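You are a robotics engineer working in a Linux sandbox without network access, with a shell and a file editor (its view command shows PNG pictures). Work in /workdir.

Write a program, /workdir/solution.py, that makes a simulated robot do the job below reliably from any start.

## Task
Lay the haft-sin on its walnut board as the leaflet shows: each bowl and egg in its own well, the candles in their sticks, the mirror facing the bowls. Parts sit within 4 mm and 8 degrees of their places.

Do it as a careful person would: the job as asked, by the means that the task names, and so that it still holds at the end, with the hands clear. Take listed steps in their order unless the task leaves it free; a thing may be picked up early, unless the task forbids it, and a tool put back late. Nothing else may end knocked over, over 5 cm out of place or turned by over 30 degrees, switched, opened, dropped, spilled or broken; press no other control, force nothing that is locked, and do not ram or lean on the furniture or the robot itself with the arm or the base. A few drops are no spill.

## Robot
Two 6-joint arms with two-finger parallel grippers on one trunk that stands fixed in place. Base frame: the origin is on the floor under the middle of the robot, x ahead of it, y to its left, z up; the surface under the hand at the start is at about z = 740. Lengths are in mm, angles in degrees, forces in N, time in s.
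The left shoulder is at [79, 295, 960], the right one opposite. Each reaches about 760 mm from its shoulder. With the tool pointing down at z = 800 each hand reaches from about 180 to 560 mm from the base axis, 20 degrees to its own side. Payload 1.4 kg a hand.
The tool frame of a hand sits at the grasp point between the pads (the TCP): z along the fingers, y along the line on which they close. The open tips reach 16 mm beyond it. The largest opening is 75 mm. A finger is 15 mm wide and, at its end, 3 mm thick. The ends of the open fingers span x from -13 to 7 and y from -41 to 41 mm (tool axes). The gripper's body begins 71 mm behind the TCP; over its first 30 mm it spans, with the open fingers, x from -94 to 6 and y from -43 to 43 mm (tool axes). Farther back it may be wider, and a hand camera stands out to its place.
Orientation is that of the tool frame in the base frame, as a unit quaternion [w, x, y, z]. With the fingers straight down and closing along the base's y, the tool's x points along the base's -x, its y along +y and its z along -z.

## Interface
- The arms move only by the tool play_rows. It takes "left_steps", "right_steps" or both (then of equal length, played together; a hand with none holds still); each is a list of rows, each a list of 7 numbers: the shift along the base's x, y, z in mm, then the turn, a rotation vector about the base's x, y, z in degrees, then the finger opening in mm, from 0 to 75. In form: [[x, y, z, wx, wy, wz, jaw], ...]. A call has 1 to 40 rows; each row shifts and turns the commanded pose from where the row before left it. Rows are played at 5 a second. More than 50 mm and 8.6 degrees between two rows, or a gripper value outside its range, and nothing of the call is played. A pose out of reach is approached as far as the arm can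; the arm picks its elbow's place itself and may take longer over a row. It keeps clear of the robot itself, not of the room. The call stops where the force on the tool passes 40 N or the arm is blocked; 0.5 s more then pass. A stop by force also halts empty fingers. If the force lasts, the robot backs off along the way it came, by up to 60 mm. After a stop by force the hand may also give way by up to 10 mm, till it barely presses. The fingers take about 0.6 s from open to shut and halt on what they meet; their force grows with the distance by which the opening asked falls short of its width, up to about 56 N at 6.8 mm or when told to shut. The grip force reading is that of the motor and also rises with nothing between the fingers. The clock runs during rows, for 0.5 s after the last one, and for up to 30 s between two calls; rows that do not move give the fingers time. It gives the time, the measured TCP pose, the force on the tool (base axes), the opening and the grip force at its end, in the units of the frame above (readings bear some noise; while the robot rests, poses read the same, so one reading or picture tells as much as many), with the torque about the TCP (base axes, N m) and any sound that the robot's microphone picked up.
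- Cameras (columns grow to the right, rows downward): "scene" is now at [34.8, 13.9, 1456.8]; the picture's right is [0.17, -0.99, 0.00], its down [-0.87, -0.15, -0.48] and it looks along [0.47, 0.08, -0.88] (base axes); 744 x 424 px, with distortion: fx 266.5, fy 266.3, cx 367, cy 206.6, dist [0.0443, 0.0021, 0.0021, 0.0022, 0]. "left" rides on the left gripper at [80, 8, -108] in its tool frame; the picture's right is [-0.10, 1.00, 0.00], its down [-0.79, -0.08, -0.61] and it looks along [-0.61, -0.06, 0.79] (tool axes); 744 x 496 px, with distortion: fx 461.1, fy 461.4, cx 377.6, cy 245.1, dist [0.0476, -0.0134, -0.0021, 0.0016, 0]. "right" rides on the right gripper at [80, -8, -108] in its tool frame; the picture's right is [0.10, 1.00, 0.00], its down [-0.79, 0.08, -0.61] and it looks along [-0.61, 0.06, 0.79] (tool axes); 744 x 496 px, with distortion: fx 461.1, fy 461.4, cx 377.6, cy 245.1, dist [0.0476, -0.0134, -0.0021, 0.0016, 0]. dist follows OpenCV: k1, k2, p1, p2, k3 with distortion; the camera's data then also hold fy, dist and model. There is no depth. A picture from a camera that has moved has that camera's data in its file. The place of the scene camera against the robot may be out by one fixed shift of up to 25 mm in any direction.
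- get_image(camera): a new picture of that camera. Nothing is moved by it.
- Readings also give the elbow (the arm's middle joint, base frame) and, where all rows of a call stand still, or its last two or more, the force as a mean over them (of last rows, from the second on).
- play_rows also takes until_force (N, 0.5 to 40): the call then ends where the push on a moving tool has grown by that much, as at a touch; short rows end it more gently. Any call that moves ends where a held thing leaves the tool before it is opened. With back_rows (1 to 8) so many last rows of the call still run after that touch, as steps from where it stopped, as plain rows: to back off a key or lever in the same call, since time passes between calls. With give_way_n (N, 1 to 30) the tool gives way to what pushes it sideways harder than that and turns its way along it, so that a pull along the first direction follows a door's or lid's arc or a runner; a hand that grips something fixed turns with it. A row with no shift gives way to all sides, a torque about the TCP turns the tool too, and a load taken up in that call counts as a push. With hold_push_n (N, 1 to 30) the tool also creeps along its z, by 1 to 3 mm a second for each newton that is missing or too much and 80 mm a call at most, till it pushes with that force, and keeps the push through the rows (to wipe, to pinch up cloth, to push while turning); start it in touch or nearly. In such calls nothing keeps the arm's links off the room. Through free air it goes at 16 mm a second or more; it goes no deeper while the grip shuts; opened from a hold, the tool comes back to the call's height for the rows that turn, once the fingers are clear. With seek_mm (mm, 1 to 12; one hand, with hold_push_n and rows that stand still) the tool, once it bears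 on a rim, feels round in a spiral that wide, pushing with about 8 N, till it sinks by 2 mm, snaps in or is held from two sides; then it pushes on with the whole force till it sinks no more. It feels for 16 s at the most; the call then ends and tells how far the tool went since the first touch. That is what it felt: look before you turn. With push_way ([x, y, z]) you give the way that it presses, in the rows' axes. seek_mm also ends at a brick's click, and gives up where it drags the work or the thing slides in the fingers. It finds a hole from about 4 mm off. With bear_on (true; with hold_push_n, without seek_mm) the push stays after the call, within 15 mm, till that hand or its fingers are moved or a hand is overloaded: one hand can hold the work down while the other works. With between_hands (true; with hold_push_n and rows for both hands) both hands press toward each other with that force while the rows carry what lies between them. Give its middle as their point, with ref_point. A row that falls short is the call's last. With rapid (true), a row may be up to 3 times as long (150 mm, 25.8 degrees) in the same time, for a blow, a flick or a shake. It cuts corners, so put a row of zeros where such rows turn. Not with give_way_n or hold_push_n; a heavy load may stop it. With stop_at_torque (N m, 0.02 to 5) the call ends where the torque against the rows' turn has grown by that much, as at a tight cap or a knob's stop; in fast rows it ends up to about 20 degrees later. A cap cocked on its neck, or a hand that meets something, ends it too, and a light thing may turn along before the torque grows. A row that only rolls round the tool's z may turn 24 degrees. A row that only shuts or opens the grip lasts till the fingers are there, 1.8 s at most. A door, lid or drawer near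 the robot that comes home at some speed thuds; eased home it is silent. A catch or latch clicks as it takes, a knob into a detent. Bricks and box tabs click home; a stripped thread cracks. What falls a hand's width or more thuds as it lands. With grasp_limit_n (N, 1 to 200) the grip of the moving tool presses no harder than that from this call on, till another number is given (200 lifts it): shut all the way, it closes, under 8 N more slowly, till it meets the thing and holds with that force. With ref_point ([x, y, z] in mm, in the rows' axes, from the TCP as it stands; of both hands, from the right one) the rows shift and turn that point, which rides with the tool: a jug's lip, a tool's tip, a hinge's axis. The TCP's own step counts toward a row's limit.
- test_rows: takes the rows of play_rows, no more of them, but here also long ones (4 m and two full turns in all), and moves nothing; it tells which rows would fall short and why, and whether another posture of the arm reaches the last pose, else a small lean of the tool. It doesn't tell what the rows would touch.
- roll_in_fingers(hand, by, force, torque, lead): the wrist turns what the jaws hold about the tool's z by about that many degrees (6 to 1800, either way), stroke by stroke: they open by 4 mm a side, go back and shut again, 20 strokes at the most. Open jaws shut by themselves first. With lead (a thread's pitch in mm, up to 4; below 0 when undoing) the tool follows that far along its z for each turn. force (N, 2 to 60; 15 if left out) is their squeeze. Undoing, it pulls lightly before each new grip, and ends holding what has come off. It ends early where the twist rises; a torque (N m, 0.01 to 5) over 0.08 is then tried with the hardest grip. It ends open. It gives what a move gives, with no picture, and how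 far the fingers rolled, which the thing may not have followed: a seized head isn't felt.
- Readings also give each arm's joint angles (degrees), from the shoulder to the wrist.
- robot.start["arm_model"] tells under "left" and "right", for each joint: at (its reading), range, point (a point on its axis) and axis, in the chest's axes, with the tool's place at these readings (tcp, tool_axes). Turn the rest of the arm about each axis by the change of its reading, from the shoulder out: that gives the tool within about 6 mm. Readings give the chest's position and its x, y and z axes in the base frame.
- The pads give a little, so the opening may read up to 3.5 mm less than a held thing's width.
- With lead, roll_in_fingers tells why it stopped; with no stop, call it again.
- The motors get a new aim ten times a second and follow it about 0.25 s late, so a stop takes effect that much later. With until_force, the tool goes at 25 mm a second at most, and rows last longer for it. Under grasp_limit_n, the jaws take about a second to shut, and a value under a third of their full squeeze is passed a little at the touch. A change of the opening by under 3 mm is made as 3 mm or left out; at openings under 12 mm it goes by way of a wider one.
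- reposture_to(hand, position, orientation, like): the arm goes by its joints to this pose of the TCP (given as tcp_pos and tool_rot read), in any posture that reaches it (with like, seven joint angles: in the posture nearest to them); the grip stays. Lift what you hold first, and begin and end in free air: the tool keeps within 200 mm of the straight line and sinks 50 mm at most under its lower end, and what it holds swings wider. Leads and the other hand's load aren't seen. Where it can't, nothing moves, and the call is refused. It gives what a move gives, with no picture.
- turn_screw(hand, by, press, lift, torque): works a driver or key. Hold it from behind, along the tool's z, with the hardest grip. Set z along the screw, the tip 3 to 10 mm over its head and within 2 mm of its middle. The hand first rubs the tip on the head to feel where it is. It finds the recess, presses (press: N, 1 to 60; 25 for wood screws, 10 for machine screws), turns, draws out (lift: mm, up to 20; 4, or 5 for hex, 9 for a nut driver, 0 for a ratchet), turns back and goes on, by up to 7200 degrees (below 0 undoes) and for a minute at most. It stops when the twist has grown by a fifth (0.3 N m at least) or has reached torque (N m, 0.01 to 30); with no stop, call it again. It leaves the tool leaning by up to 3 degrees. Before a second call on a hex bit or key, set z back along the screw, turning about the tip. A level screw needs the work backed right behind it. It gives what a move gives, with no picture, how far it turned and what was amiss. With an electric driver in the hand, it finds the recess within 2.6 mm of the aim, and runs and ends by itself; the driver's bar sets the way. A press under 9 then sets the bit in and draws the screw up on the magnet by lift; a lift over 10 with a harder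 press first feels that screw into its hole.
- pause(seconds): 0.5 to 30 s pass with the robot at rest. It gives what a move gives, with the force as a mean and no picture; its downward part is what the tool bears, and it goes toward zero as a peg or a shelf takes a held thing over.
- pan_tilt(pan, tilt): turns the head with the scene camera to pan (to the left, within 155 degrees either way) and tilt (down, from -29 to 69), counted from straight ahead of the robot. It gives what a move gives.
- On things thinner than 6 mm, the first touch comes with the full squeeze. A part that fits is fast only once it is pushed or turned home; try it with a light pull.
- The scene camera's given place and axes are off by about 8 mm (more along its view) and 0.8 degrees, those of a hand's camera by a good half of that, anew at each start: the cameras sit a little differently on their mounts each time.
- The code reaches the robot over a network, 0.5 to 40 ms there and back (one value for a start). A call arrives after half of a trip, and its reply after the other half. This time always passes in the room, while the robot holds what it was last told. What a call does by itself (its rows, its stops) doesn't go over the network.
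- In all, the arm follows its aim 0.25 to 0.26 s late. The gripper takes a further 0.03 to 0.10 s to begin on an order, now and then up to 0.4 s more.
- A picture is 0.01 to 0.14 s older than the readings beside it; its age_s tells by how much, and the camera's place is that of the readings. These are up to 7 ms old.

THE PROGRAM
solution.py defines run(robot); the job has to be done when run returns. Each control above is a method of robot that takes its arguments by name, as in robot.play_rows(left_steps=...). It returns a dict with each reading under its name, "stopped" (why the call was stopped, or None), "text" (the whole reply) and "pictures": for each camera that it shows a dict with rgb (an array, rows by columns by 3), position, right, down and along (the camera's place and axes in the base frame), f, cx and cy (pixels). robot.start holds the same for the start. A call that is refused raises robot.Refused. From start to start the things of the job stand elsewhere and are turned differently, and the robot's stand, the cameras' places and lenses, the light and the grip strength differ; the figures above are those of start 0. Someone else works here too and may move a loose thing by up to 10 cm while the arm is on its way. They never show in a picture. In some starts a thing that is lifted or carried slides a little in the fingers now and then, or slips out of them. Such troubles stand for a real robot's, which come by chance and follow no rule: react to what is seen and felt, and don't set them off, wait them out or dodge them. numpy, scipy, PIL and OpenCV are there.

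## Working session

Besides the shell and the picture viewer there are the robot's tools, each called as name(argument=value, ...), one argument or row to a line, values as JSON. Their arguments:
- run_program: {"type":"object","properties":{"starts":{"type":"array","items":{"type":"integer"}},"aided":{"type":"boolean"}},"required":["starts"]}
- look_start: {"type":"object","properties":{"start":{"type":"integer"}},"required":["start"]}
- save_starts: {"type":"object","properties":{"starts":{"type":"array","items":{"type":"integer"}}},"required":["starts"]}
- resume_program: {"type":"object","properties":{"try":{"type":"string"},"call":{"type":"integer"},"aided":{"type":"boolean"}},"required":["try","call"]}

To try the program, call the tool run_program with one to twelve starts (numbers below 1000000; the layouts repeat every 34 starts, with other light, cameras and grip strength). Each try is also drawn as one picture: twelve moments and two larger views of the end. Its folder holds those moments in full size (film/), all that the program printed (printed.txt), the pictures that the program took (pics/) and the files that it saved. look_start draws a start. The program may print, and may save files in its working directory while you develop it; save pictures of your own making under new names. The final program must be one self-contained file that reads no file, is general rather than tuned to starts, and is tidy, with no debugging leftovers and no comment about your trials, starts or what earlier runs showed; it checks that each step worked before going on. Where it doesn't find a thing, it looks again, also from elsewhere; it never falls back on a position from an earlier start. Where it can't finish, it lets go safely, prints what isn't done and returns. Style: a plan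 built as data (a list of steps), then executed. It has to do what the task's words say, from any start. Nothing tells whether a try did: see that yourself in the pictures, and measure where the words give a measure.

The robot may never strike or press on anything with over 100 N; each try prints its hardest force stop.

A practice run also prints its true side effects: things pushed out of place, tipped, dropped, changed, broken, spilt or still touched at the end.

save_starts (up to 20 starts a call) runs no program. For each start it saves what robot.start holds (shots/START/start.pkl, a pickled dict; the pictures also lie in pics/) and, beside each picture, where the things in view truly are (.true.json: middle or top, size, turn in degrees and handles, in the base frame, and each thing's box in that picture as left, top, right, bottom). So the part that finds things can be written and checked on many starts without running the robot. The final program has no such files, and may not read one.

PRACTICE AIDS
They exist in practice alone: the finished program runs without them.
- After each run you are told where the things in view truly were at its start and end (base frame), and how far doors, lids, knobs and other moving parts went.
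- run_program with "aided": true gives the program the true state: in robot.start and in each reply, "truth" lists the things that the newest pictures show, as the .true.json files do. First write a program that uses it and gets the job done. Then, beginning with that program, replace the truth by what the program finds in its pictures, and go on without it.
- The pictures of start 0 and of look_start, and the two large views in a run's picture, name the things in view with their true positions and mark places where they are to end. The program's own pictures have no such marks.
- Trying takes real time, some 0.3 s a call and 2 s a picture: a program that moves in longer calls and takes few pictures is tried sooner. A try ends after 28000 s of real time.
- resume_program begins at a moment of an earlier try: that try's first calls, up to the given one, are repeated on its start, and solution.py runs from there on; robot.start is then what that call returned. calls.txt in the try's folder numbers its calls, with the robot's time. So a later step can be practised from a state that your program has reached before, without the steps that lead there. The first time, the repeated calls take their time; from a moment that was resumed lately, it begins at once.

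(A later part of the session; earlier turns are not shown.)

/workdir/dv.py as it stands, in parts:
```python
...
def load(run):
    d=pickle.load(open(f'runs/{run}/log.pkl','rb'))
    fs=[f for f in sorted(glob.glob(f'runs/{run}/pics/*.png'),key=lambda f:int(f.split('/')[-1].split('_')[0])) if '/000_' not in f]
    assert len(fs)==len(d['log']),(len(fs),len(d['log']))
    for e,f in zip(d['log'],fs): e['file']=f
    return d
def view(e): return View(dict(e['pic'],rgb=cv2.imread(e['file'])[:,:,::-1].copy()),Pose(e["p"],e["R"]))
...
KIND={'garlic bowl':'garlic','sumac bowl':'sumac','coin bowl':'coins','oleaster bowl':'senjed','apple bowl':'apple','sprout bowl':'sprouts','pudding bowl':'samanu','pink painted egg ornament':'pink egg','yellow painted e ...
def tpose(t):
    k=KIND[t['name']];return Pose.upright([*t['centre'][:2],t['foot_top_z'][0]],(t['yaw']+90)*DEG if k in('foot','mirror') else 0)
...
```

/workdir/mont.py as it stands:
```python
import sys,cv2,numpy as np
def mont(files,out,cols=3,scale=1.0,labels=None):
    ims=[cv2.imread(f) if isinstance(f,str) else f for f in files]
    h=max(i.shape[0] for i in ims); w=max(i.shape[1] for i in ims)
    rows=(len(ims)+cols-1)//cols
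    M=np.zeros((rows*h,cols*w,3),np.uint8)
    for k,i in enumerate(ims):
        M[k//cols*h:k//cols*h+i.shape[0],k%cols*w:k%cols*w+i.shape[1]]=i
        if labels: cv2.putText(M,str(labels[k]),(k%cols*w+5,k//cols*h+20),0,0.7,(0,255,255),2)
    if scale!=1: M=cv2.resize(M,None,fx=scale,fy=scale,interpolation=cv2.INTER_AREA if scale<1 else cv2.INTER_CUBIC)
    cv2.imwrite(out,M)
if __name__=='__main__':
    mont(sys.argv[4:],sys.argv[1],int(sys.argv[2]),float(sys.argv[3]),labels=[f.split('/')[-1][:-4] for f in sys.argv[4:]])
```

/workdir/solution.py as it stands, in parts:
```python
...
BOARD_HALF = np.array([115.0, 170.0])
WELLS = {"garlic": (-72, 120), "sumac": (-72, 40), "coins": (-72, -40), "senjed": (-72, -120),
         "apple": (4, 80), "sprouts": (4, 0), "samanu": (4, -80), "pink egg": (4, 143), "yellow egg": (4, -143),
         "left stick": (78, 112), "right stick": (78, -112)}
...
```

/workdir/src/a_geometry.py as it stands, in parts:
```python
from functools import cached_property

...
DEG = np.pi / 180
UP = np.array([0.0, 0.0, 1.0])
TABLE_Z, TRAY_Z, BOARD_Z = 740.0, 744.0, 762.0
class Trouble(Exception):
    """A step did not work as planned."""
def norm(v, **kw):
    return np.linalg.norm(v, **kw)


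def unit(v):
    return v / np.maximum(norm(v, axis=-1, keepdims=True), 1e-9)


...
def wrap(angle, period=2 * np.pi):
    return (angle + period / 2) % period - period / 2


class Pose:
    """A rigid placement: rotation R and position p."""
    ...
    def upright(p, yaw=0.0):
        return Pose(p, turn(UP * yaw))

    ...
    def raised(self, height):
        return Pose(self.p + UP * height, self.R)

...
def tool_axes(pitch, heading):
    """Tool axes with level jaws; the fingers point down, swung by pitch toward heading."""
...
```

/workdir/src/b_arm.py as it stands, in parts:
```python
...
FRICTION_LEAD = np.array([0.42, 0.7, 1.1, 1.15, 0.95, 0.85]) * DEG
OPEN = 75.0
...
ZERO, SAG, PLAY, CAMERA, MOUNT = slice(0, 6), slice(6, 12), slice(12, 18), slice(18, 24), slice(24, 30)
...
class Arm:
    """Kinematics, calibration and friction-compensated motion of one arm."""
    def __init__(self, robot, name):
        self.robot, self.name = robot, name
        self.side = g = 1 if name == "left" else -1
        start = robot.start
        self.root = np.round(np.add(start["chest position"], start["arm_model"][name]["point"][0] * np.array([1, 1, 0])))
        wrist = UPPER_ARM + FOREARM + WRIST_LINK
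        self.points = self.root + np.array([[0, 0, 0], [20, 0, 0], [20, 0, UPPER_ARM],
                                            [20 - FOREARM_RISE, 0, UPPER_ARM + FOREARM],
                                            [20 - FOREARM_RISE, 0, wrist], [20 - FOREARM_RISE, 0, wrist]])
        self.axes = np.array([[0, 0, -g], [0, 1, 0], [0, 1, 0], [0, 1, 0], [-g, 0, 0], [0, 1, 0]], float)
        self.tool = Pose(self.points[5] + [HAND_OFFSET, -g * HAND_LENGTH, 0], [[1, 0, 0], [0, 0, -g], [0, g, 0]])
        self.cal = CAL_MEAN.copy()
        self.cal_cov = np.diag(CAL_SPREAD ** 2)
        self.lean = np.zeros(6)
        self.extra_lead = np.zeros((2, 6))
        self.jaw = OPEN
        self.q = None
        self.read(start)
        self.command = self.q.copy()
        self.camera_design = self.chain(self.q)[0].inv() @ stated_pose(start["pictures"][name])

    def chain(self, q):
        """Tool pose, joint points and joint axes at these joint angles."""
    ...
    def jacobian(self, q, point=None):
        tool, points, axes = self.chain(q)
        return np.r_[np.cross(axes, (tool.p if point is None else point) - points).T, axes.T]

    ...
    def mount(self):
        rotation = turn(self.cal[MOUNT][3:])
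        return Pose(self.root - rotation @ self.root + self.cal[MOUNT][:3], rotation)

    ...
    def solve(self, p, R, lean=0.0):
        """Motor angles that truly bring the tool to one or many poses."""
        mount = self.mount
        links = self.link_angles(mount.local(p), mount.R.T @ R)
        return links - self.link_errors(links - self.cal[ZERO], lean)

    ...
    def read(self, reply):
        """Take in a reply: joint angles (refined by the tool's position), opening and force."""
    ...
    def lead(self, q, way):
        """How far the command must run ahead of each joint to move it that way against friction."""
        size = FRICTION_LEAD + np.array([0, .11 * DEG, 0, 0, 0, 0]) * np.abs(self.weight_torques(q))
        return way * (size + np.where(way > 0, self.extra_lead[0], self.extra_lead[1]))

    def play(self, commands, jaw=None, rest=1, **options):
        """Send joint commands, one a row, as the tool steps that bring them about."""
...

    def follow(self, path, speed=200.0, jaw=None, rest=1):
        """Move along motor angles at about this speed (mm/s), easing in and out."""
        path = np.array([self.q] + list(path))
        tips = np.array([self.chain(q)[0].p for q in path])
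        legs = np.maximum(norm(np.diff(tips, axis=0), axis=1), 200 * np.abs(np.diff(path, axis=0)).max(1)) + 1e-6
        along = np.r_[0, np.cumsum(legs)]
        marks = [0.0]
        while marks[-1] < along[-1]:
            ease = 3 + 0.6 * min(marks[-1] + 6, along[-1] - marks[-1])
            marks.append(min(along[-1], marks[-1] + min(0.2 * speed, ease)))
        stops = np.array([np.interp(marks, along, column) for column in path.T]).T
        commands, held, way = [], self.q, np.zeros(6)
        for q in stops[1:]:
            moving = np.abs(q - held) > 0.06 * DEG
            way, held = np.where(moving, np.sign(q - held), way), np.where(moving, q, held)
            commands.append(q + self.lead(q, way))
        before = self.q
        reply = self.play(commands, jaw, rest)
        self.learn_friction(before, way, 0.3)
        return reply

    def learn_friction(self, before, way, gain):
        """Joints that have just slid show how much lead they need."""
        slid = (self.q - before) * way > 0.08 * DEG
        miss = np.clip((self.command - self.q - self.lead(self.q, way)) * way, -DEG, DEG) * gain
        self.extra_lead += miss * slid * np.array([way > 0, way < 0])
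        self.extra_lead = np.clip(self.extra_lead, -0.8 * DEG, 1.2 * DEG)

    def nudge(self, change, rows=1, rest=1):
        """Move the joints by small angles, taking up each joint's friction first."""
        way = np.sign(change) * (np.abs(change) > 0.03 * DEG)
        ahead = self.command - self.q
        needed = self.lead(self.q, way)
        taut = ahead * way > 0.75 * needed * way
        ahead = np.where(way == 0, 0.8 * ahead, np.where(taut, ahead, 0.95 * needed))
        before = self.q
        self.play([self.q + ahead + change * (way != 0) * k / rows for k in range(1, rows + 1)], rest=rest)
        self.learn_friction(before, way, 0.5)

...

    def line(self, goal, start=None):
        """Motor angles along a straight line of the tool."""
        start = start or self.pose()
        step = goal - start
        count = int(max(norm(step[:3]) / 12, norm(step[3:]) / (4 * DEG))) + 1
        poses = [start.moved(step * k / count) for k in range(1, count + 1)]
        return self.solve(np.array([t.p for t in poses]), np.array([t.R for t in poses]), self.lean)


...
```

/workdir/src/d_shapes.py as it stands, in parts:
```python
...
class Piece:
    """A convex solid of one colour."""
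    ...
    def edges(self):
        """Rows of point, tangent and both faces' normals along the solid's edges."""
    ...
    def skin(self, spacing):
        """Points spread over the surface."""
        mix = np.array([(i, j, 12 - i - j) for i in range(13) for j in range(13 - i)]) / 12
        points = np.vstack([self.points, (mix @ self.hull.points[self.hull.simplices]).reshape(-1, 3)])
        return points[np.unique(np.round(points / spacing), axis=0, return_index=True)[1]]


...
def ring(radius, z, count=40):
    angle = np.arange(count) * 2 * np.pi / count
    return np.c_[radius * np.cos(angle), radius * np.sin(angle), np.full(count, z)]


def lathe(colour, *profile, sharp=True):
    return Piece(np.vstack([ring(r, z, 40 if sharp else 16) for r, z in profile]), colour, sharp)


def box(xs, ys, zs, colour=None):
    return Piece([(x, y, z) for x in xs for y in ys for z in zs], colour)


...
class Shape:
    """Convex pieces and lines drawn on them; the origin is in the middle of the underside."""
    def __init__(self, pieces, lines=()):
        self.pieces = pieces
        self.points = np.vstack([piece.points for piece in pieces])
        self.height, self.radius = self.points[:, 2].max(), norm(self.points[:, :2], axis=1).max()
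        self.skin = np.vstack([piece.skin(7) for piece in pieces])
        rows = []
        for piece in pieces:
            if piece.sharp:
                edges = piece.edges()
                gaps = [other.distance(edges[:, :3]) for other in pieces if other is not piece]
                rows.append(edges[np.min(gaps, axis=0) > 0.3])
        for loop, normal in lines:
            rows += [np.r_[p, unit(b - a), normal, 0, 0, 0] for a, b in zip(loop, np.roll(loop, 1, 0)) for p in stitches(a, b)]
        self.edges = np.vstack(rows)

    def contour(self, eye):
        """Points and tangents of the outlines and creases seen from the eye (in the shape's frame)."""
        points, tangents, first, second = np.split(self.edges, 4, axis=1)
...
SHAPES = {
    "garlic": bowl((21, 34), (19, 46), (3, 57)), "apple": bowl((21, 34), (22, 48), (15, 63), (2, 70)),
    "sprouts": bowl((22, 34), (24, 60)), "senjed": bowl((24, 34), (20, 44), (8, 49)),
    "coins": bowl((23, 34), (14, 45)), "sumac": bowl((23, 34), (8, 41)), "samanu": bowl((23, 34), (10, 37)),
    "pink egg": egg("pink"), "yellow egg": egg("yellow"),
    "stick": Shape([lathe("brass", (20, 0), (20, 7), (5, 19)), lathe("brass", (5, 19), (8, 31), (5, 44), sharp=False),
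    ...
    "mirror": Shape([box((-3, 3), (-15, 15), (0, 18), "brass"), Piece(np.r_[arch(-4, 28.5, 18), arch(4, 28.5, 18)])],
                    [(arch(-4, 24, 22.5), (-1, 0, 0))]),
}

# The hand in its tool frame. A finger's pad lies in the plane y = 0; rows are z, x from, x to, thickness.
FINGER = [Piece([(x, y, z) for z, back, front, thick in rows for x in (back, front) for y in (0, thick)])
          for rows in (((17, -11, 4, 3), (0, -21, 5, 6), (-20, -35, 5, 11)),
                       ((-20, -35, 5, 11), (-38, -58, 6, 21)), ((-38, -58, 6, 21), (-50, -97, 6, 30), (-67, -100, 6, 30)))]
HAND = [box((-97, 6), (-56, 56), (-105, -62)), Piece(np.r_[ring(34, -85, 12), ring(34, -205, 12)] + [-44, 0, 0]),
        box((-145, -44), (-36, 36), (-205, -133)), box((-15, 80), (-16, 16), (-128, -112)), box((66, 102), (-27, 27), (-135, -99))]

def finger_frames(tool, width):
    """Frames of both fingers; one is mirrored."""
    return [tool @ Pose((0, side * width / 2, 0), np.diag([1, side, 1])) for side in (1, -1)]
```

View /workdir/v/m.png

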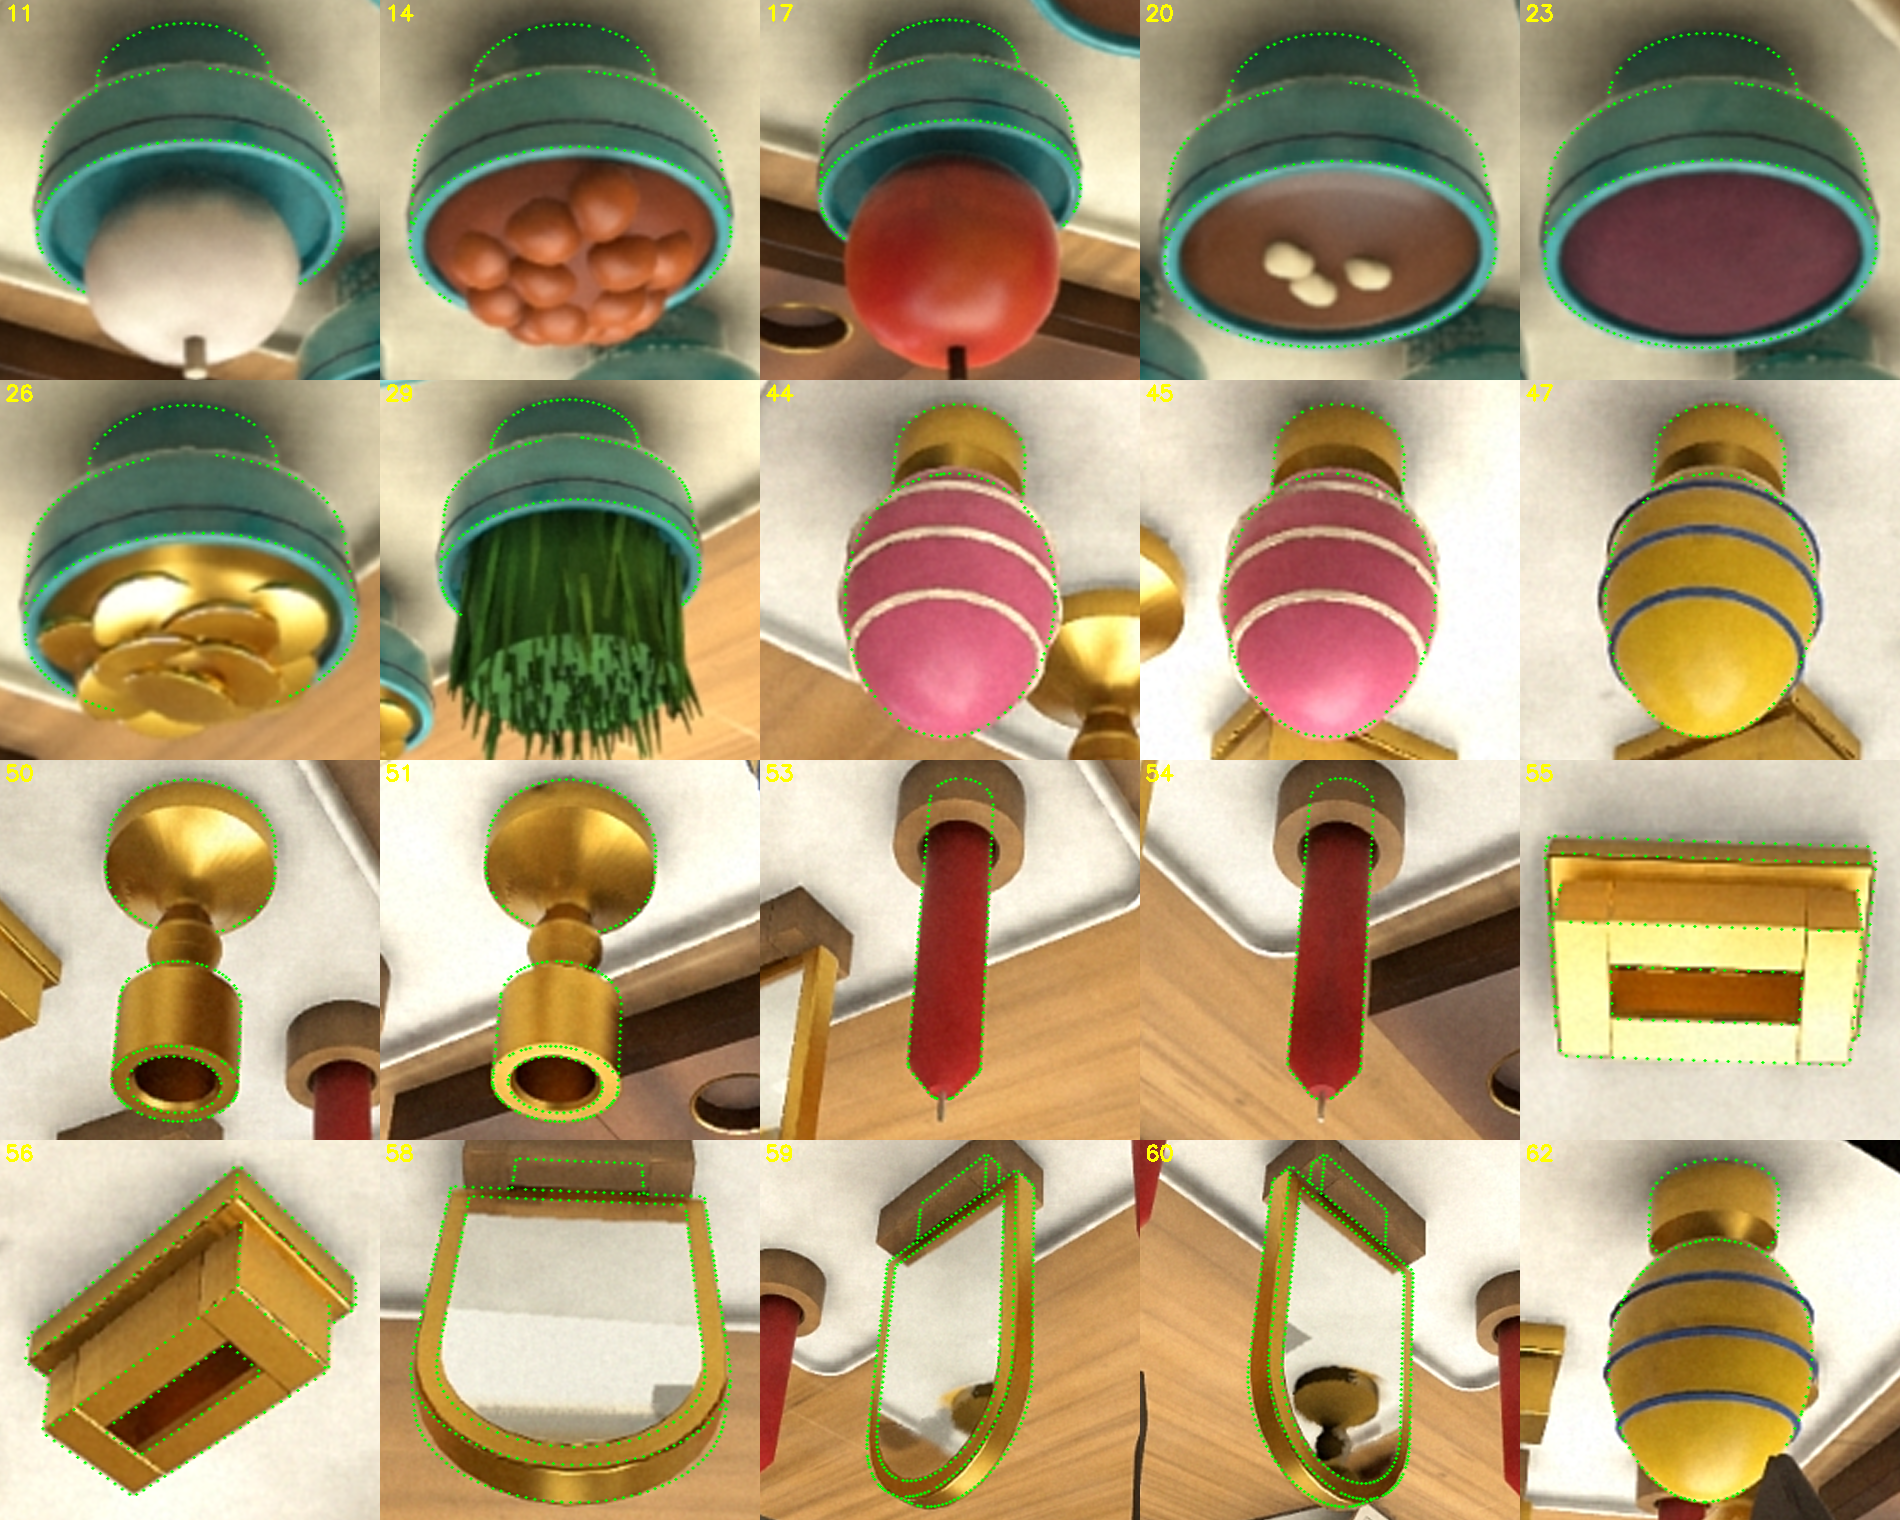

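```bash
cd /workdir; python3 - <<'E'
p='/workdir/src/b_arm.py';s=open(p).read()
s=s.replace('''        self.lean = np.zeros(6)
''','''        self.sightings = []
        self.drift = Pose()
        self.load = self.hold = None
        self.lean = np.zeros(6)
''')
s=s.replace('''        return Pose(self.root - rotation @ self.root''','''        return self.drift @ Pose(self.root - rotation @ self.root''')
a=s.index('    def follow(');b=s.index('        stops = np.array([np.interp')
s=s[:a]+'''    def follow(self, path, stride=12.0, jaw=None, rest=1):
        """Move along motor angles by about `stride` mm a row (one value, or one for each point), easing in and out."""
        strides = np.broadcast_to(stride, len(path))
        path = np.array([self.q] + list(path))
        tips = np.array([self.chain(q)[0].p for q in path])
        legs = np.maximum(norm(np.diff(tips, axis=0), axis=1), 200 * np.abs(np.diff(path, axis=0)).max(1)) + 1e-6
        along = np.r_[0, np.cumsum(legs)]
        marks = [0.0]
        while marks[-1] < along[-1]:
            ease = 3 + 0.6 * min(marks[-1] + 6, along[-1] - marks[-1])
            allowed = (strides + 0.35 * np.abs(along[1:] - marks[-1])).min()
            marks.append(min(along[-1], marks[-1] + min(allowed, ease)))
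'''+s[b:]
a=s.index('    def nudge(');b=s.index('    def line(')
s=s[:a]+'''    def nudge(self, change, learn=0.5):
        """Move the joints by small angles, taking up each joint's friction first."""
        way = np.sign(change) * (np.abs(change) > 0.03 * DEG)
        ahead = self.command - self.q
        needed = self.lead(self.q, way)
        taut = ahead * way > 0.75 * needed * way
        ahead = np.where(way == 0, 0.8 * ahead, np.where(taut, ahead, 0.95 * needed))
        before, rows = self.q, 1 + int(norm(self.jacobian(self.q)[:3] @ change) / 6)
        self.play([self.q + ahead + change * (way != 0) * k / rows for k in range(1, rows + 1)])
        self.learn_friction(before, way, learn)

    def correction(self, miss, point, weights):
        """Joint changes that shift a carried point and turn the tool by `miss`, each axis by its weight."""
        slope = self.jacobian(self.q + self.cal[ZERO], self.mount.local(point)) * weights[:, None]
        effort = np.diag(np.array([30, 60, 40, 12, 10, 3.0]) ** 2)
        change = np.linalg.solve(slope.T @ slope + effort, slope.T @ (miss * weights))
        return change - self.cal[PLAY] * (np.clip(self.lean + change / (0.2 * DEG), -1, 1) - self.lean)

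    def settle(self, goal, weights, tolerance, frame=Pose(), tries=5):
        """Close the loop on the joint readings until a frame that the tool carries is at the goal."""
        for attempt in range(tries + 1):
            now = self.pose() @ frame
            error = norm((goal - now) * weights)
            if error < tolerance or attempt == tries:
                return error
            self.nudge(self.correction(goal - now, now.p, weights))

    def strain(self):
        """How far (mm) the command lies below the tool, beyond what friction explains."""
        ahead = self.command - self.q
        way = np.sign(ahead)
        beyond = way * np.maximum(np.abs(ahead) - np.abs(self.lead(self.q, way)), 0)
        return -self.jacobian(self.q)[2] @ beyond

    def set_jaw(self, opening, **options):
        """Open or shut the fingers while the joints rest."""
        self.play([self.q + 0.3 * np.clip(self.command - self.q, -FRICTION_LEAD, FRICTION_LEAD)])
        self.play([], opening, 3, **options)

    def climb(self, pose, level):
        """Motor angles from a pose up to a level, drawing in toward the shoulder where the reach runs out."""
        path, p = [self.solve(pose.p, pose.R)], pose.p
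        inward = unit((self.root - p) * [1, 1, 0])
        for z in np.linspace(p[2], level, int((level - p[2]) / 15) + 2)[1:]:
            options = np.r_[p[:2], z] + np.r_[0:40:4, -4:-20:-4][:, None] * inward
            angles = self.solve(options, np.tile(pose.R, (len(options), 1, 1)))
            good = np.nonzero(self.room(angles) > min(4, self.room(path[0]) - 0.5))[0]
            if not len(good):
                break
            p = options[good[0]]
            path.append(angles[good[0]])
        return path

    def bearing(self, point):
        return np.arctan2(point[1] - self.root[1], point[0] - self.root[0])

'''+s[b:]
open(p,'w').write(s)
p='/workdir/src/d_shapes.py';s=open(p).read()
s=s.replace('''        self.edges = np.vstack(rows)
''','''        self.edges = np.vstack(rows)
        ways = np.vstack([ring(np.cos(a), np.sin(a), 12) for a in np.arange(-2, 3) * 0.7])
        self.envelope = Piece(self.points[(ways @ self.points.T).argmax(1)])
''').replace('''rows.append(edges[np.min(gaps, axis=0) > 0.3])''','''rows.append(edges[np.min(gaps + [np.ones(len(edges))], axis=0) > 0.3])''')
s=s.replace('''(-1, 0, 0))]),
}''','''(-1, 0, 0))]),
    "candle holder": Shape([lathe("wood", (16, 0), (16, 16))]),
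    "mirror holder": Shape([box((-12, 12), (-25, 25), (0, 17), "wood")]),
}''')
s=s.replace('''

def finger_frames''','''FINGER_POINTS = np.vstack([piece.points for piece in FINGER])
HAND_POINTS = np.vstack([piece.skin(30) for piece in HAND])


def finger_frames''')
open(p,'w').write(s)
E
cat > src/f_table.py <<'E'
# ---------------------------------------------------------------- what stands where

class Part:
    """A thing of the set, or a holder, with its pose and the seat that it is in."""

    def __init__(self, kind, pose):
        self.kind, self.shape, self.pose, self.seat = kind, SHAPES[kind], pose, None


class Seat:
    """A place for a part: `offset` from the board or from another part, `depth` under the rim."""

    def __init__(self, name, base, offset, depth):
        self.name, self.base, self.offset, self.depth = name, base, offset, depth

    @property
    def pose(self):
        pose = self.base.pose @ self.offset
        return Pose.upright(pose.p, pose.yaw)


class Table:
    """The board and the things round it, as obstacles and as covers in pictures."""

    def __init__(self, pose):
        self.pose, self.parts, self.holders = pose, [], []

    def things(self, *ignored):
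        return [thing for thing in self.parts + self.holders if thing not in ignored]

    def obstacles(self, *ignored):
        return np.vstack([np.zeros((0, 3))] + [thing.pose(thing.shape.skin) for thing in self.things(*ignored)])

    def headroom(self, points):
        """Least distance of points from the trays, the board, the leaflet behind it and the robot's platform."""
        x, y, z = self.pose.local(points).T
        board = np.maximum.reduce([np.abs(x) - BOARD_HALF[0], np.abs(y) - BOARD_HALF[1], z])
        leaflet = np.maximum.reduce([240 - x, np.abs(y) - 260, z - 260])
        platform = np.maximum(points[:, 0] - 170, points[:, 2] - 900)
        return min(board.min(), leaflet.min(), platform.min(), points[:, 2].min() - TRAY_Z - 4)

    def clearance(self, tool, opening, obstacles, tips=True):
        """Least distance (up to 40 mm) of the hand from everything; `tips` false lets the fingertips near the ground."""
        local = tool.local(obstacles)
        local = local[(np.abs(local - [-20, 0, -94]) < [165, 110, 150]).all(1)]
        folded = np.c_[local[:, 0], np.abs(local[:, 1]) - opening / 2, local[:, 2]]
        fingers = FINGER_POINTS[FINGER_POINTS[:, 2] < (20 if tips else 0)] + [0, opening / 2, 0]
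        return min([piece.distance(local).min(initial=40) for piece in HAND]
                   + [piece.distance(folded).min(initial=40) for piece in FINGER]
                   + [self.headroom(tool(np.r_[HAND_POINTS, fingers, fingers * [1, -1, 1]]))])

    def load_clearance(self, shape, pose, obstacles):
        local = pose.local(obstacles)
        local = local[norm(local[:, :2], axis=1) < shape.radius + 40]
        return min(shape.envelope.distance(local).min(initial=40), self.headroom(pose(shape.envelope.points)))

    def cover(self, view, part=None, grow=2):
        """Mask of what may hide a part (without one: the board) in a picture."""
        def distance(thing):
            return norm((thing.pose.p - view.pose.p)[:2])

        hulls = [thing.pose(piece.points) for thing in self.things(part) for piece in thing.shape.pieces
                 if part is None or distance(thing) < distance(part) + 10]
        return view.cover(hulls, grow)


E
cat > src/h_plan.py <<'E'
# ---------------------------------------------------------------- choosing arms and grips

# A grip: the width between the pads, its height on the part, how far toward the fingertips it lies,
# and the headings that it allows, counted from the part's own (None for a round part).
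Grip = namedtuple("Grip", "width height depth headings")
BOWLS = ["garlic", "sumac", "coins", "senjed", "apple", "sprouts", "samanu"]
GRIPS = {**{kind: [Grip(54, 28, 6, None)] for kind in BOWLS},
         "pink egg": [Grip(38, 35, 4, None)], "yellow egg": [Grip(38, 35, 4, None)],
         "stick": [Grip(26.6, 57, 4, None)], "candle": [Grip(16, 48, 3, None)],
         "foot": [Grip(49.6, 20.5, 10, (0, 180)), Grip(23.6, 20.5, 10, (90, -90))],
         "mirror": [Grip(57, 58, 2, (0,))]}
PITCHES = np.arange(-10, 66, 5) * DEG
APPROACH = 70.0
Leg = namedtuple("Leg", "cost arm grip pitch pick_heading seat place_heading")


def spare_opening(grip):
    return min(OPEN, grip.width + 20)


def grasp_pose(part_pose, grip, pitch, heading):
    axes = tool_axes(pitch, heading)
    return Pose(part_pose([0, 0, grip.height]) - axes @ [-4.5, 0, grip.depth], axes)


def backed(tool, distance):
    return tool @ Pose((0, 0, -distance))


def stances(table, arm, part, pose, grip):
    """For each pitch, the cost and heading of the best way to have the hand round a part at this pose."""
    bearing = arm.bearing(pose.p)
    headings = bearing + np.arange(-100, 101, 10) * DEG if grip.headings is None else \
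        bearing + wrap(pose.yaw + np.array(grip.headings) * DEG - bearing)
    others = table.obstacles(part)
    others = others[norm(others - pose.p, axis=1) < 330]
    everything, opening, best = np.r_[others, pose(part.shape.skin)], spare_opening(grip), []
    for pitch in PITCHES:
        tools = [grasp_pose(pose, grip, pitch, heading) for heading in headings]
        p, R = np.array([t.p for t in tools]), np.array([t.R for t in tools])
        room = np.min([arm.room(arm.solve(p + shift, R)) for shift in (0, 30 * UP, -APPROACH * R[..., 2])], axis=0)
        strain = 0.1 * np.maximum(14 - room, 0) ** 2 + ((headings - bearing) / (35 * DEG)) ** 2 \
            + 0.5 * ((pitch - 15 * DEG) / (15 * DEG)) ** 2
        best.append((np.inf, 0.0))
        for k in np.argsort(strain):
            if room[k] < 2 or strain[k] > best[-1][0]:
                continue
            gap = min(table.clearance(backed(tools[k], s), opening, everything, False) for s in (0, 20, 45, APPROACH))
            if gap > 2:
                gap = min([gap] + [table.clearance(tools[k].raised(s), opening, others) for s in (20, 45, 75)])
            if gap > 2:
                best[-1] = min(best[-1], (strain[k] + 0.4 * max(10 - gap, 0) ** 2, headings[k]))
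    return np.array(best)


def plan_leg(table, arms, part, source, seat, known):
    """The best arm and grip to take a part from a pose to a seat; `known` keeps what has been worked out."""
    def options(arm, pose, grip):
        key = (arm.name, grip, *np.round(np.r_[pose.p, pose.yaw], 2))
        if key not in known:
            known[key] = stances(table, arm, part, pose, grip)
        return known[key]

    legs = [Leg(np.inf, *[None] * 6)]
    for arm in arms:
        if min(arm.side * source.p[1], arm.side * seat.pose.p[1]) > -320:
            for grip in GRIPS[part.kind]:
                picks, places = options(arm, source, grip), options(arm, seat.pose, grip)
                k = (picks[:, 0] + places[:, 0]).argmin()
                legs.append(Leg(picks[k, 0] + places[k, 0], arm, grip, PITCHES[k], picks[k, 1], seat, places[k, 1]))
    return min(legs, key=lambda leg: leg.cost)


def plan_route(table, arms, part, seat, stopovers):
    """The cost and first leg of the best route to a seat, directly or by way of a stopover."""
    known = {}
    leg = plan_leg(table, arms, part, part.pose, seat, known)
    best = (leg.cost, leg)
    for stopover in stopovers if leg.cost > 14 else ():
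        first = plan_leg(table, arms, part, part.pose, stopover, known)
        if first.cost + 12 < best[0]:
            cost = first.cost + 12 + plan_leg(table, arms, part, stopover.pose, seat, known).cost
            best = min(best, (cost, first), key=lambda route: route[0])
    return best


def vantage(table, arm, point, distance, pitch, swing):
    """A free, reachable tool pose that shows a point above the fingertips, about at this distance, pitch and swing."""
    obstacles = table.obstacles(arm.load)
    options = [(far, p, s) for far in (1, 1.12, 0.88, 1.3) for p in range(-20, 41, 5) for s in range(-60, 61, 15)]
    for far, p, s in sorted(options, key=lambda o: (60 * (o[0] - 1)) ** 2 + o[1] ** 2 + (o[2] / 2) ** 2):
        axes = tool_axes((pitch + p) * DEG, arm.bearing(point) + (swing + s) * DEG)
        tool = Pose(point - axes @ (arm.camera_design.p + far * distance * np.array([-0.39, 0, 0.92])), axes)
        if arm.room(arm.solve(tool.p, axes)) > 6 and table.clearance(tool, OPEN, obstacles) > 28:
            return tool
    raise Trouble("there is no place to look from")


def plan_path(table, arm, goal, opening):
    """Motor angles up, across and down to a tool pose, and the clearance at each."""
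    start, obstacles, best = arm.pose(), table.obstacles(arm.load), (-np.inf, None, None)
    if arm.room(arm.solve(goal.p, goal.R)) < 0:
        raise Trouble("a pose is out of reach")
    for level in max(start.p[2], goal.p[2]) + np.arange(0, 220, 20):
        up, down = arm.climb(start, level), arm.climb(goal, level)
        up = [q for q in up if np.isfinite(q).all()] or [arm.q]
        count = int(np.abs(down[-1] - up[-1]).max() / (2 * DEG)) + 2
        path = np.r_[up, np.linspace(up[-1], down[-1], count)[1:-1], down[::-1]]
        gaps, margin = [], np.inf
        for q in path:
            tool = arm.pose(q)
            gaps.append(table.clearance(tool, opening, obstacles))
            if arm.load:
                gaps[-1] = min(gaps[-1], table.load_clearance(arm.load.shape, tool @ arm.hold, obstacles))
            away = [(tool - end) * [1, 1, 1, 100, 100, 100] for end in (start, goal)]
            if min(norm(step) for step in away) > 8:
                margin = min(margin, gaps[-1] / min(20, 3 + 0.3 * min(norm(np.delete(step, 2)) for step in away)))
                if margin < best[0]:
                    break
        if margin > best[0]:
            best = (margin, path[1:], np.array(gaps[1:]))
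        if margin >= 1:
            break
    if best[0] < 0.3:
        raise Trouble("there is no free way")
    return best[1:]


E
sed -i 's/^from functools import cached_property/from collections import namedtuple\nfrom functools import cached_property/' src/a_geometry.py
cat > t.py <<'E'
from dv import *
import time
def world(s):
    class Rb: start=pickle.load(open(f'shots/{s}/start.pkl','rb'))
    T=[]
    for c in('scene','left','right'):
        j=json.load(open(f'shots/{s}/pics/000_{c}.true.json'));j=j if isinstance(j,list) else j['things']
        for t in j:
            if not any(u['name']==t['name'] and u['centre']==t['centre'] for u in T): T.append(t)
    B=[t for t in T if 'board' in t['name']][0];tb=Table(Pose.upright(np.array(B['centre'])+[0,0,11],(B['yaw']+90)*DEG))
    for t in T:
        if t['name'] in KIND:
            k=KIND[t['name']];tb.parts.append(Part(k,tpose(t)))
            if k in('candle','mirror'): tb.holders.append(Part(k+' holder',tpose(t)))
    return tb,[Arm(Rb,h) for h in('left','right')]
for s in range(int(sys.argv[1]),34,2):
    tb,A=world(s);t0=time.time();P={};o=[]
    for n,k in [('left stick','stick'),('right stick','stick'),('foot','foot'),('lc','candle'),('rc','candle'),('mirror','mirror')]+[(k,k) for k in('apple','sprouts','samanu','pink egg','yellow egg','garlic','sumac','coins','senjed')]:
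        if n in WELLS: seat=Seat(n,tb,Pose((*WELLS[n],-8)),8)
        elif n=='foot': seat=Seat(n,tb,Pose((81.5,0,-8)),8)
        elif k=='candle': seat=Seat(n,P['left stick' if n=='lc' else 'right stick'],Pose((0,0,50)),18)
        else: seat=Seat(n,P['foot'],Pose((0,0,7)),17)
        c=[p for p in tb.parts if p.kind==k and not p.seat]
        if not c: continue
        def stops(p):
            if k=='mirror': return []
            if k=='candle': return [Seat('via',P['right stick'],Pose((0,0,50)),18)] if n=='lc' else []
            S=[Seat('via',tb,Pose((x,y,0)),0) for x,y in((-38,0),(-38,80),(-38,-80),(-72,0),(-72,80),(-72,-80))]
            return [q for q in S if tb.load_clearance(p.shape,q.pose.raised(10),tb.obstacles(p))>8]
        (cost,leg),p=min(((plan_route(tb,A,p,seat,stops(p)),p) for p in c),key=lambda r:r[0][0])
        txt=lambda l:f"{l.arm.name[0]}{l.pitch/DEG:.0f}" if l.arm else 'NONE'
        t=txt(leg)
        if leg.arm and leg.seat is not seat:
            p.pose=leg.seat.pose;t+='>'+txt(plan_route(tb,A,p,seat,[])[1])
        p.pose=seat.pose;p.seat=seat;P[n]=p;o.append(f"{n[:3]}:{t}"+(f"({cost:.0f})" if cost>22 else ''))
    print(s,*o,f'{time.time()-t0:.0f}s',flush=True)
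E
export OMP_NUM_THREADS=1 OPENBLAS_NUM_THREADS=1; cp t.py plantest.py; (python3 t.py 0 > v/a.txt & python3 t.py 1 > v/b.txt; wait); sort -n v/a.txt v/b.txt
```

```text
0 lef:l25 rig:r15 foo:r35 lc:l35 rc:r20 mir:r40 app:l30 spr:l25 sam:l35 pin:l35 yel:l20 gar:l15 sum:l15 coi:l15 sen:l15 10s
1 lef:l25 rig:r15 foo:r35 lc:l40 rc:r20 mir:r40 app:l30 spr:l25 sam:l30 pin:l40 yel:l20 gar:l15 sum:l15 coi:l15 sen:l15 9s
2 lef:l40 rig:r35 foo:r10>l25(25) lc:r40>l40 rc:r35 mir:r60(25) app:l30 spr:l25 sam:l35 pin:l50 yel:l35 gar:l15 sum:l15 sen:l15 8s
3 lef:l30 rig:r25 foo:r45 lc:l45 rc:r30 mir:r50 app:l30 spr:l25 sam:l35 pin:l45 yel:l25 gar:l15 sum:l15 coi:l20 sen:l15 10s
4 lef:l40 rig:r35 foo:r10>l25(25) lc:r35>l40 rc:r35 mir:r50 app:l30 spr:l35 sam:l30 pin:r15>l35 yel:l35 gar:l15 sum:l15 coi:l25 sen:l15 11s
5 lef:l35 rig:r25 foo:r45 lc:l45 rc:r30 mir:r50 app:l30 spr:l25 sam:l25 pin:l45 yel:l25 gar:l15 sum:l15 sen:l15 8s
6 lef:r40 rig:r15 foo:r30 lc:r40 rc:r20 mir:r25 app:l30 spr:l25 sam:l35 pin:r30 yel:r30 gar:l15 sum:l15 coi:l15 sen:l20 10s
7 lef:l35 rig:r15 foo:r25 lc:l45 rc:r20 mir:r30 app:l30 spr:l25 sam:l30 pin:l45 yel:l25 gar:l10 sum:l15 coi:l15 sen:l15 10s
8 lef:r20 rig:r15 foo:r10 lc:r25 rc:r20 mir:r20 app:r35 spr:l25 sam:l35 pin:r15 yel:l35 gar:r35 sum:l15 coi:l15 sen:l10 12s
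9 lef:l50 rig:r30 foo:r40 lc:r55 rc:r30 mir:r45 app:l30 spr:l25 sam:l35 pin:r15>l35 yel:r30 gar:l15 sum:l15 coi:l15 sen:l20 10s
10 lef:r35 rig:r15 foo:r20 lc:r35 rc:r20 mir:r20 app:r40 spr:l25 sam:l25 pin:r25 yel:l40 gar:l15 sum:l15 coi:l15 sen:l15 10s
11 lef:l35 rig:r15 foo:r20 lc:r40 rc:r20 mir:r25 app:l30 spr:l25 sam:l35 pin:r30 yel:l30 gar:l10 sum:l15 coi:l15 sen:l15 10s
12 lef:l40 rig:r15 foo:r30 lc:r45 rc:r20 mir:r30 app:l30 spr:l25 sam:l35 pin:r35 yel:l35 gar:l15 sum:l15 coi:l15 sen:l15 10s
13 lef:r40 rig:r20 foo:r30(23) lc:r45 rc:r25 mir:r30 app:l30 spr:l35 sam:l40 pin:r30 yel:r30 gar:l15 sum:l15 coi:l20 sen:l35 8s
14 lef:l35 rig:r15 foo:r25 lc:r40 rc:r20 mir:r25 app:l30 spr:l25 sam:l35 pin:r35 yel:l30 gar:l15 sum:l15 coi:l15 sen:l15 9s
15 lef:l25 rig:r15 foo:r35 lc:l35 rc:r20 mir:r40 app:l30 spr:l25 sam:l30 pin:l45 yel:l20 gar:l15 sum:l15 coi:l15 sen:l15 9s
16 lef:l35 rig:r15 foo:r25 lc:r40 rc:r20 mir:r25 app:l30 spr:l25 sam:l30 pin:r30 yel:l30 gar:l15 sum:l15 coi:l15 sen:l15 11s
17 lef:l35 rig:r15 foo:r30 lc:r40 rc:r20 mir:r25 app:l30 spr:l25 sam:l35 pin:r30 yel:l30 gar:l15 sum:l15 coi:l15 sen:l15 11s
18 lef:l25 rig:r30 foo:r10>l10(24) lc:l40 rc:r30 mir:r60(27) app:l30 spr:l25 sam:l35 pin:l35 yel:l20 gar:l15 sum:l15 coi:l20 sen:l15 11s
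19 lef:l50 rig:r30 foo:r45 lc:r55 rc:r30 mir:r45 app:l30 spr:l25 sam:l35 pin:r15>l35 yel:r35 gar:l15 sum:l15 coi:l15 sen:l15 10s
20 lef:r40 rig:r15 foo:r25 lc:r45 rc:r20 mir:r30 app:l30 spr:l25 sam:l35 pin:r30 yel:r30 gar:l15 sum:l15 coi:l15 sen:l20 10s
21 lef:l30 rig:r15 foo:r35 lc:l40 rc:r20 mir:r35 app:l30 spr:l25 sam:l35 pin:l40 yel:l20 gar:l10 sum:l15 coi:l15 sen:l15 10s
22 lef:l25 rig:r15 foo:r30 lc:l40 rc:r20 mir:r30 app:l30 spr:l25 sam:l30 pin:r35 yel:l20 gar:l10 sum:l15 coi:l15 sen:l15 11s
23 lef:l25 rig:r15 foo:r35 lc:l40 rc:r20 mir:r40 app:l30 spr:l25 sam:l35 pin:l35 yel:l20 gar:l15 sum:l15 coi:l15 sen:l15 10s
24 lef:l45 rig:r35 foo:r35>l25(32) lc:r35>l40 rc:r35 mir:r60(34) app:l30 spr:l25 sam:l35 pin:l50 yel:r30 gar:l15 sum:l15 coi:l20 sen:l15 10s
25 lef:l35 rig:r25 foo:r25 lc:l45 mir:r30 app:l30 spr:l25 sam:l15 pin:r30 yel:r15 gar:l15 sum:l15 coi:l15 sen:l15 10s
26 lef:l40 rig:r30 foo:r15>l25(28) lc:r30>l35 rc:r30 mir:r55(23) app:l30 spr:l25 sam:l35 pin:r15>l15 yel:r35 gar:l15 sum:l15 sen:l15 10s
27 lef:l20 rig:r15 foo:r20 lc:l30 rc:r20 mir:r25 app:l25 spr:l20 sam:l35 pin:l35 yel:l15 gar:l5 sum:l15 coi:l15 sen:l10 11s
28 lef:r25 rig:r15 foo:r20 lc:r25 rc:r20 mir:r20 app:r35 spr:l25 sam:l35 pin:r20 yel:l35 gar:l5 sum:l15 coi:l15 sen:l10 11s
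29 lef:r30 rig:r15 foo:r10 lc:r30 rc:r20 mir:r20 app:r40 spr:l25 sam:l35 pin:r20 yel:l40 gar:l10 sum:l15 coi:l15 sen:l15 11s
30 lef:l20 rig:r15 foo:r25 lc:l30 rc:r20 mir:r30 app:l30 spr:l25 sam:l35 pin:l35 yel:l15 gar:l0 sum:l15 coi:l15 sen:l10 10s
31 lef:l40 rig:r15 foo:r25 lc:r40 rc:r20 mir:r30 app:l30 spr:l25 sam:l30 pin:r30 yel:l35 gar:l15 sum:l15 coi:l15 sen:l15 8s
32 lef:r35 rig:r15 foo:r15 lc:r35 rc:r20 mir:r20 app:l30 spr:l25 sam:l30 pin:r25 yel:l40 gar:l15 sum:l15 coi:l15 sen:l15 9s
33 lef:r30 rig:r15 foo:r15 lc:r35 rc:r20 mir:r20 app:l30 spr:l25 sam:l30 pin:r25 yel:l40 gar:l15 sum:l15 coi:l15 sen:l15 9s
```

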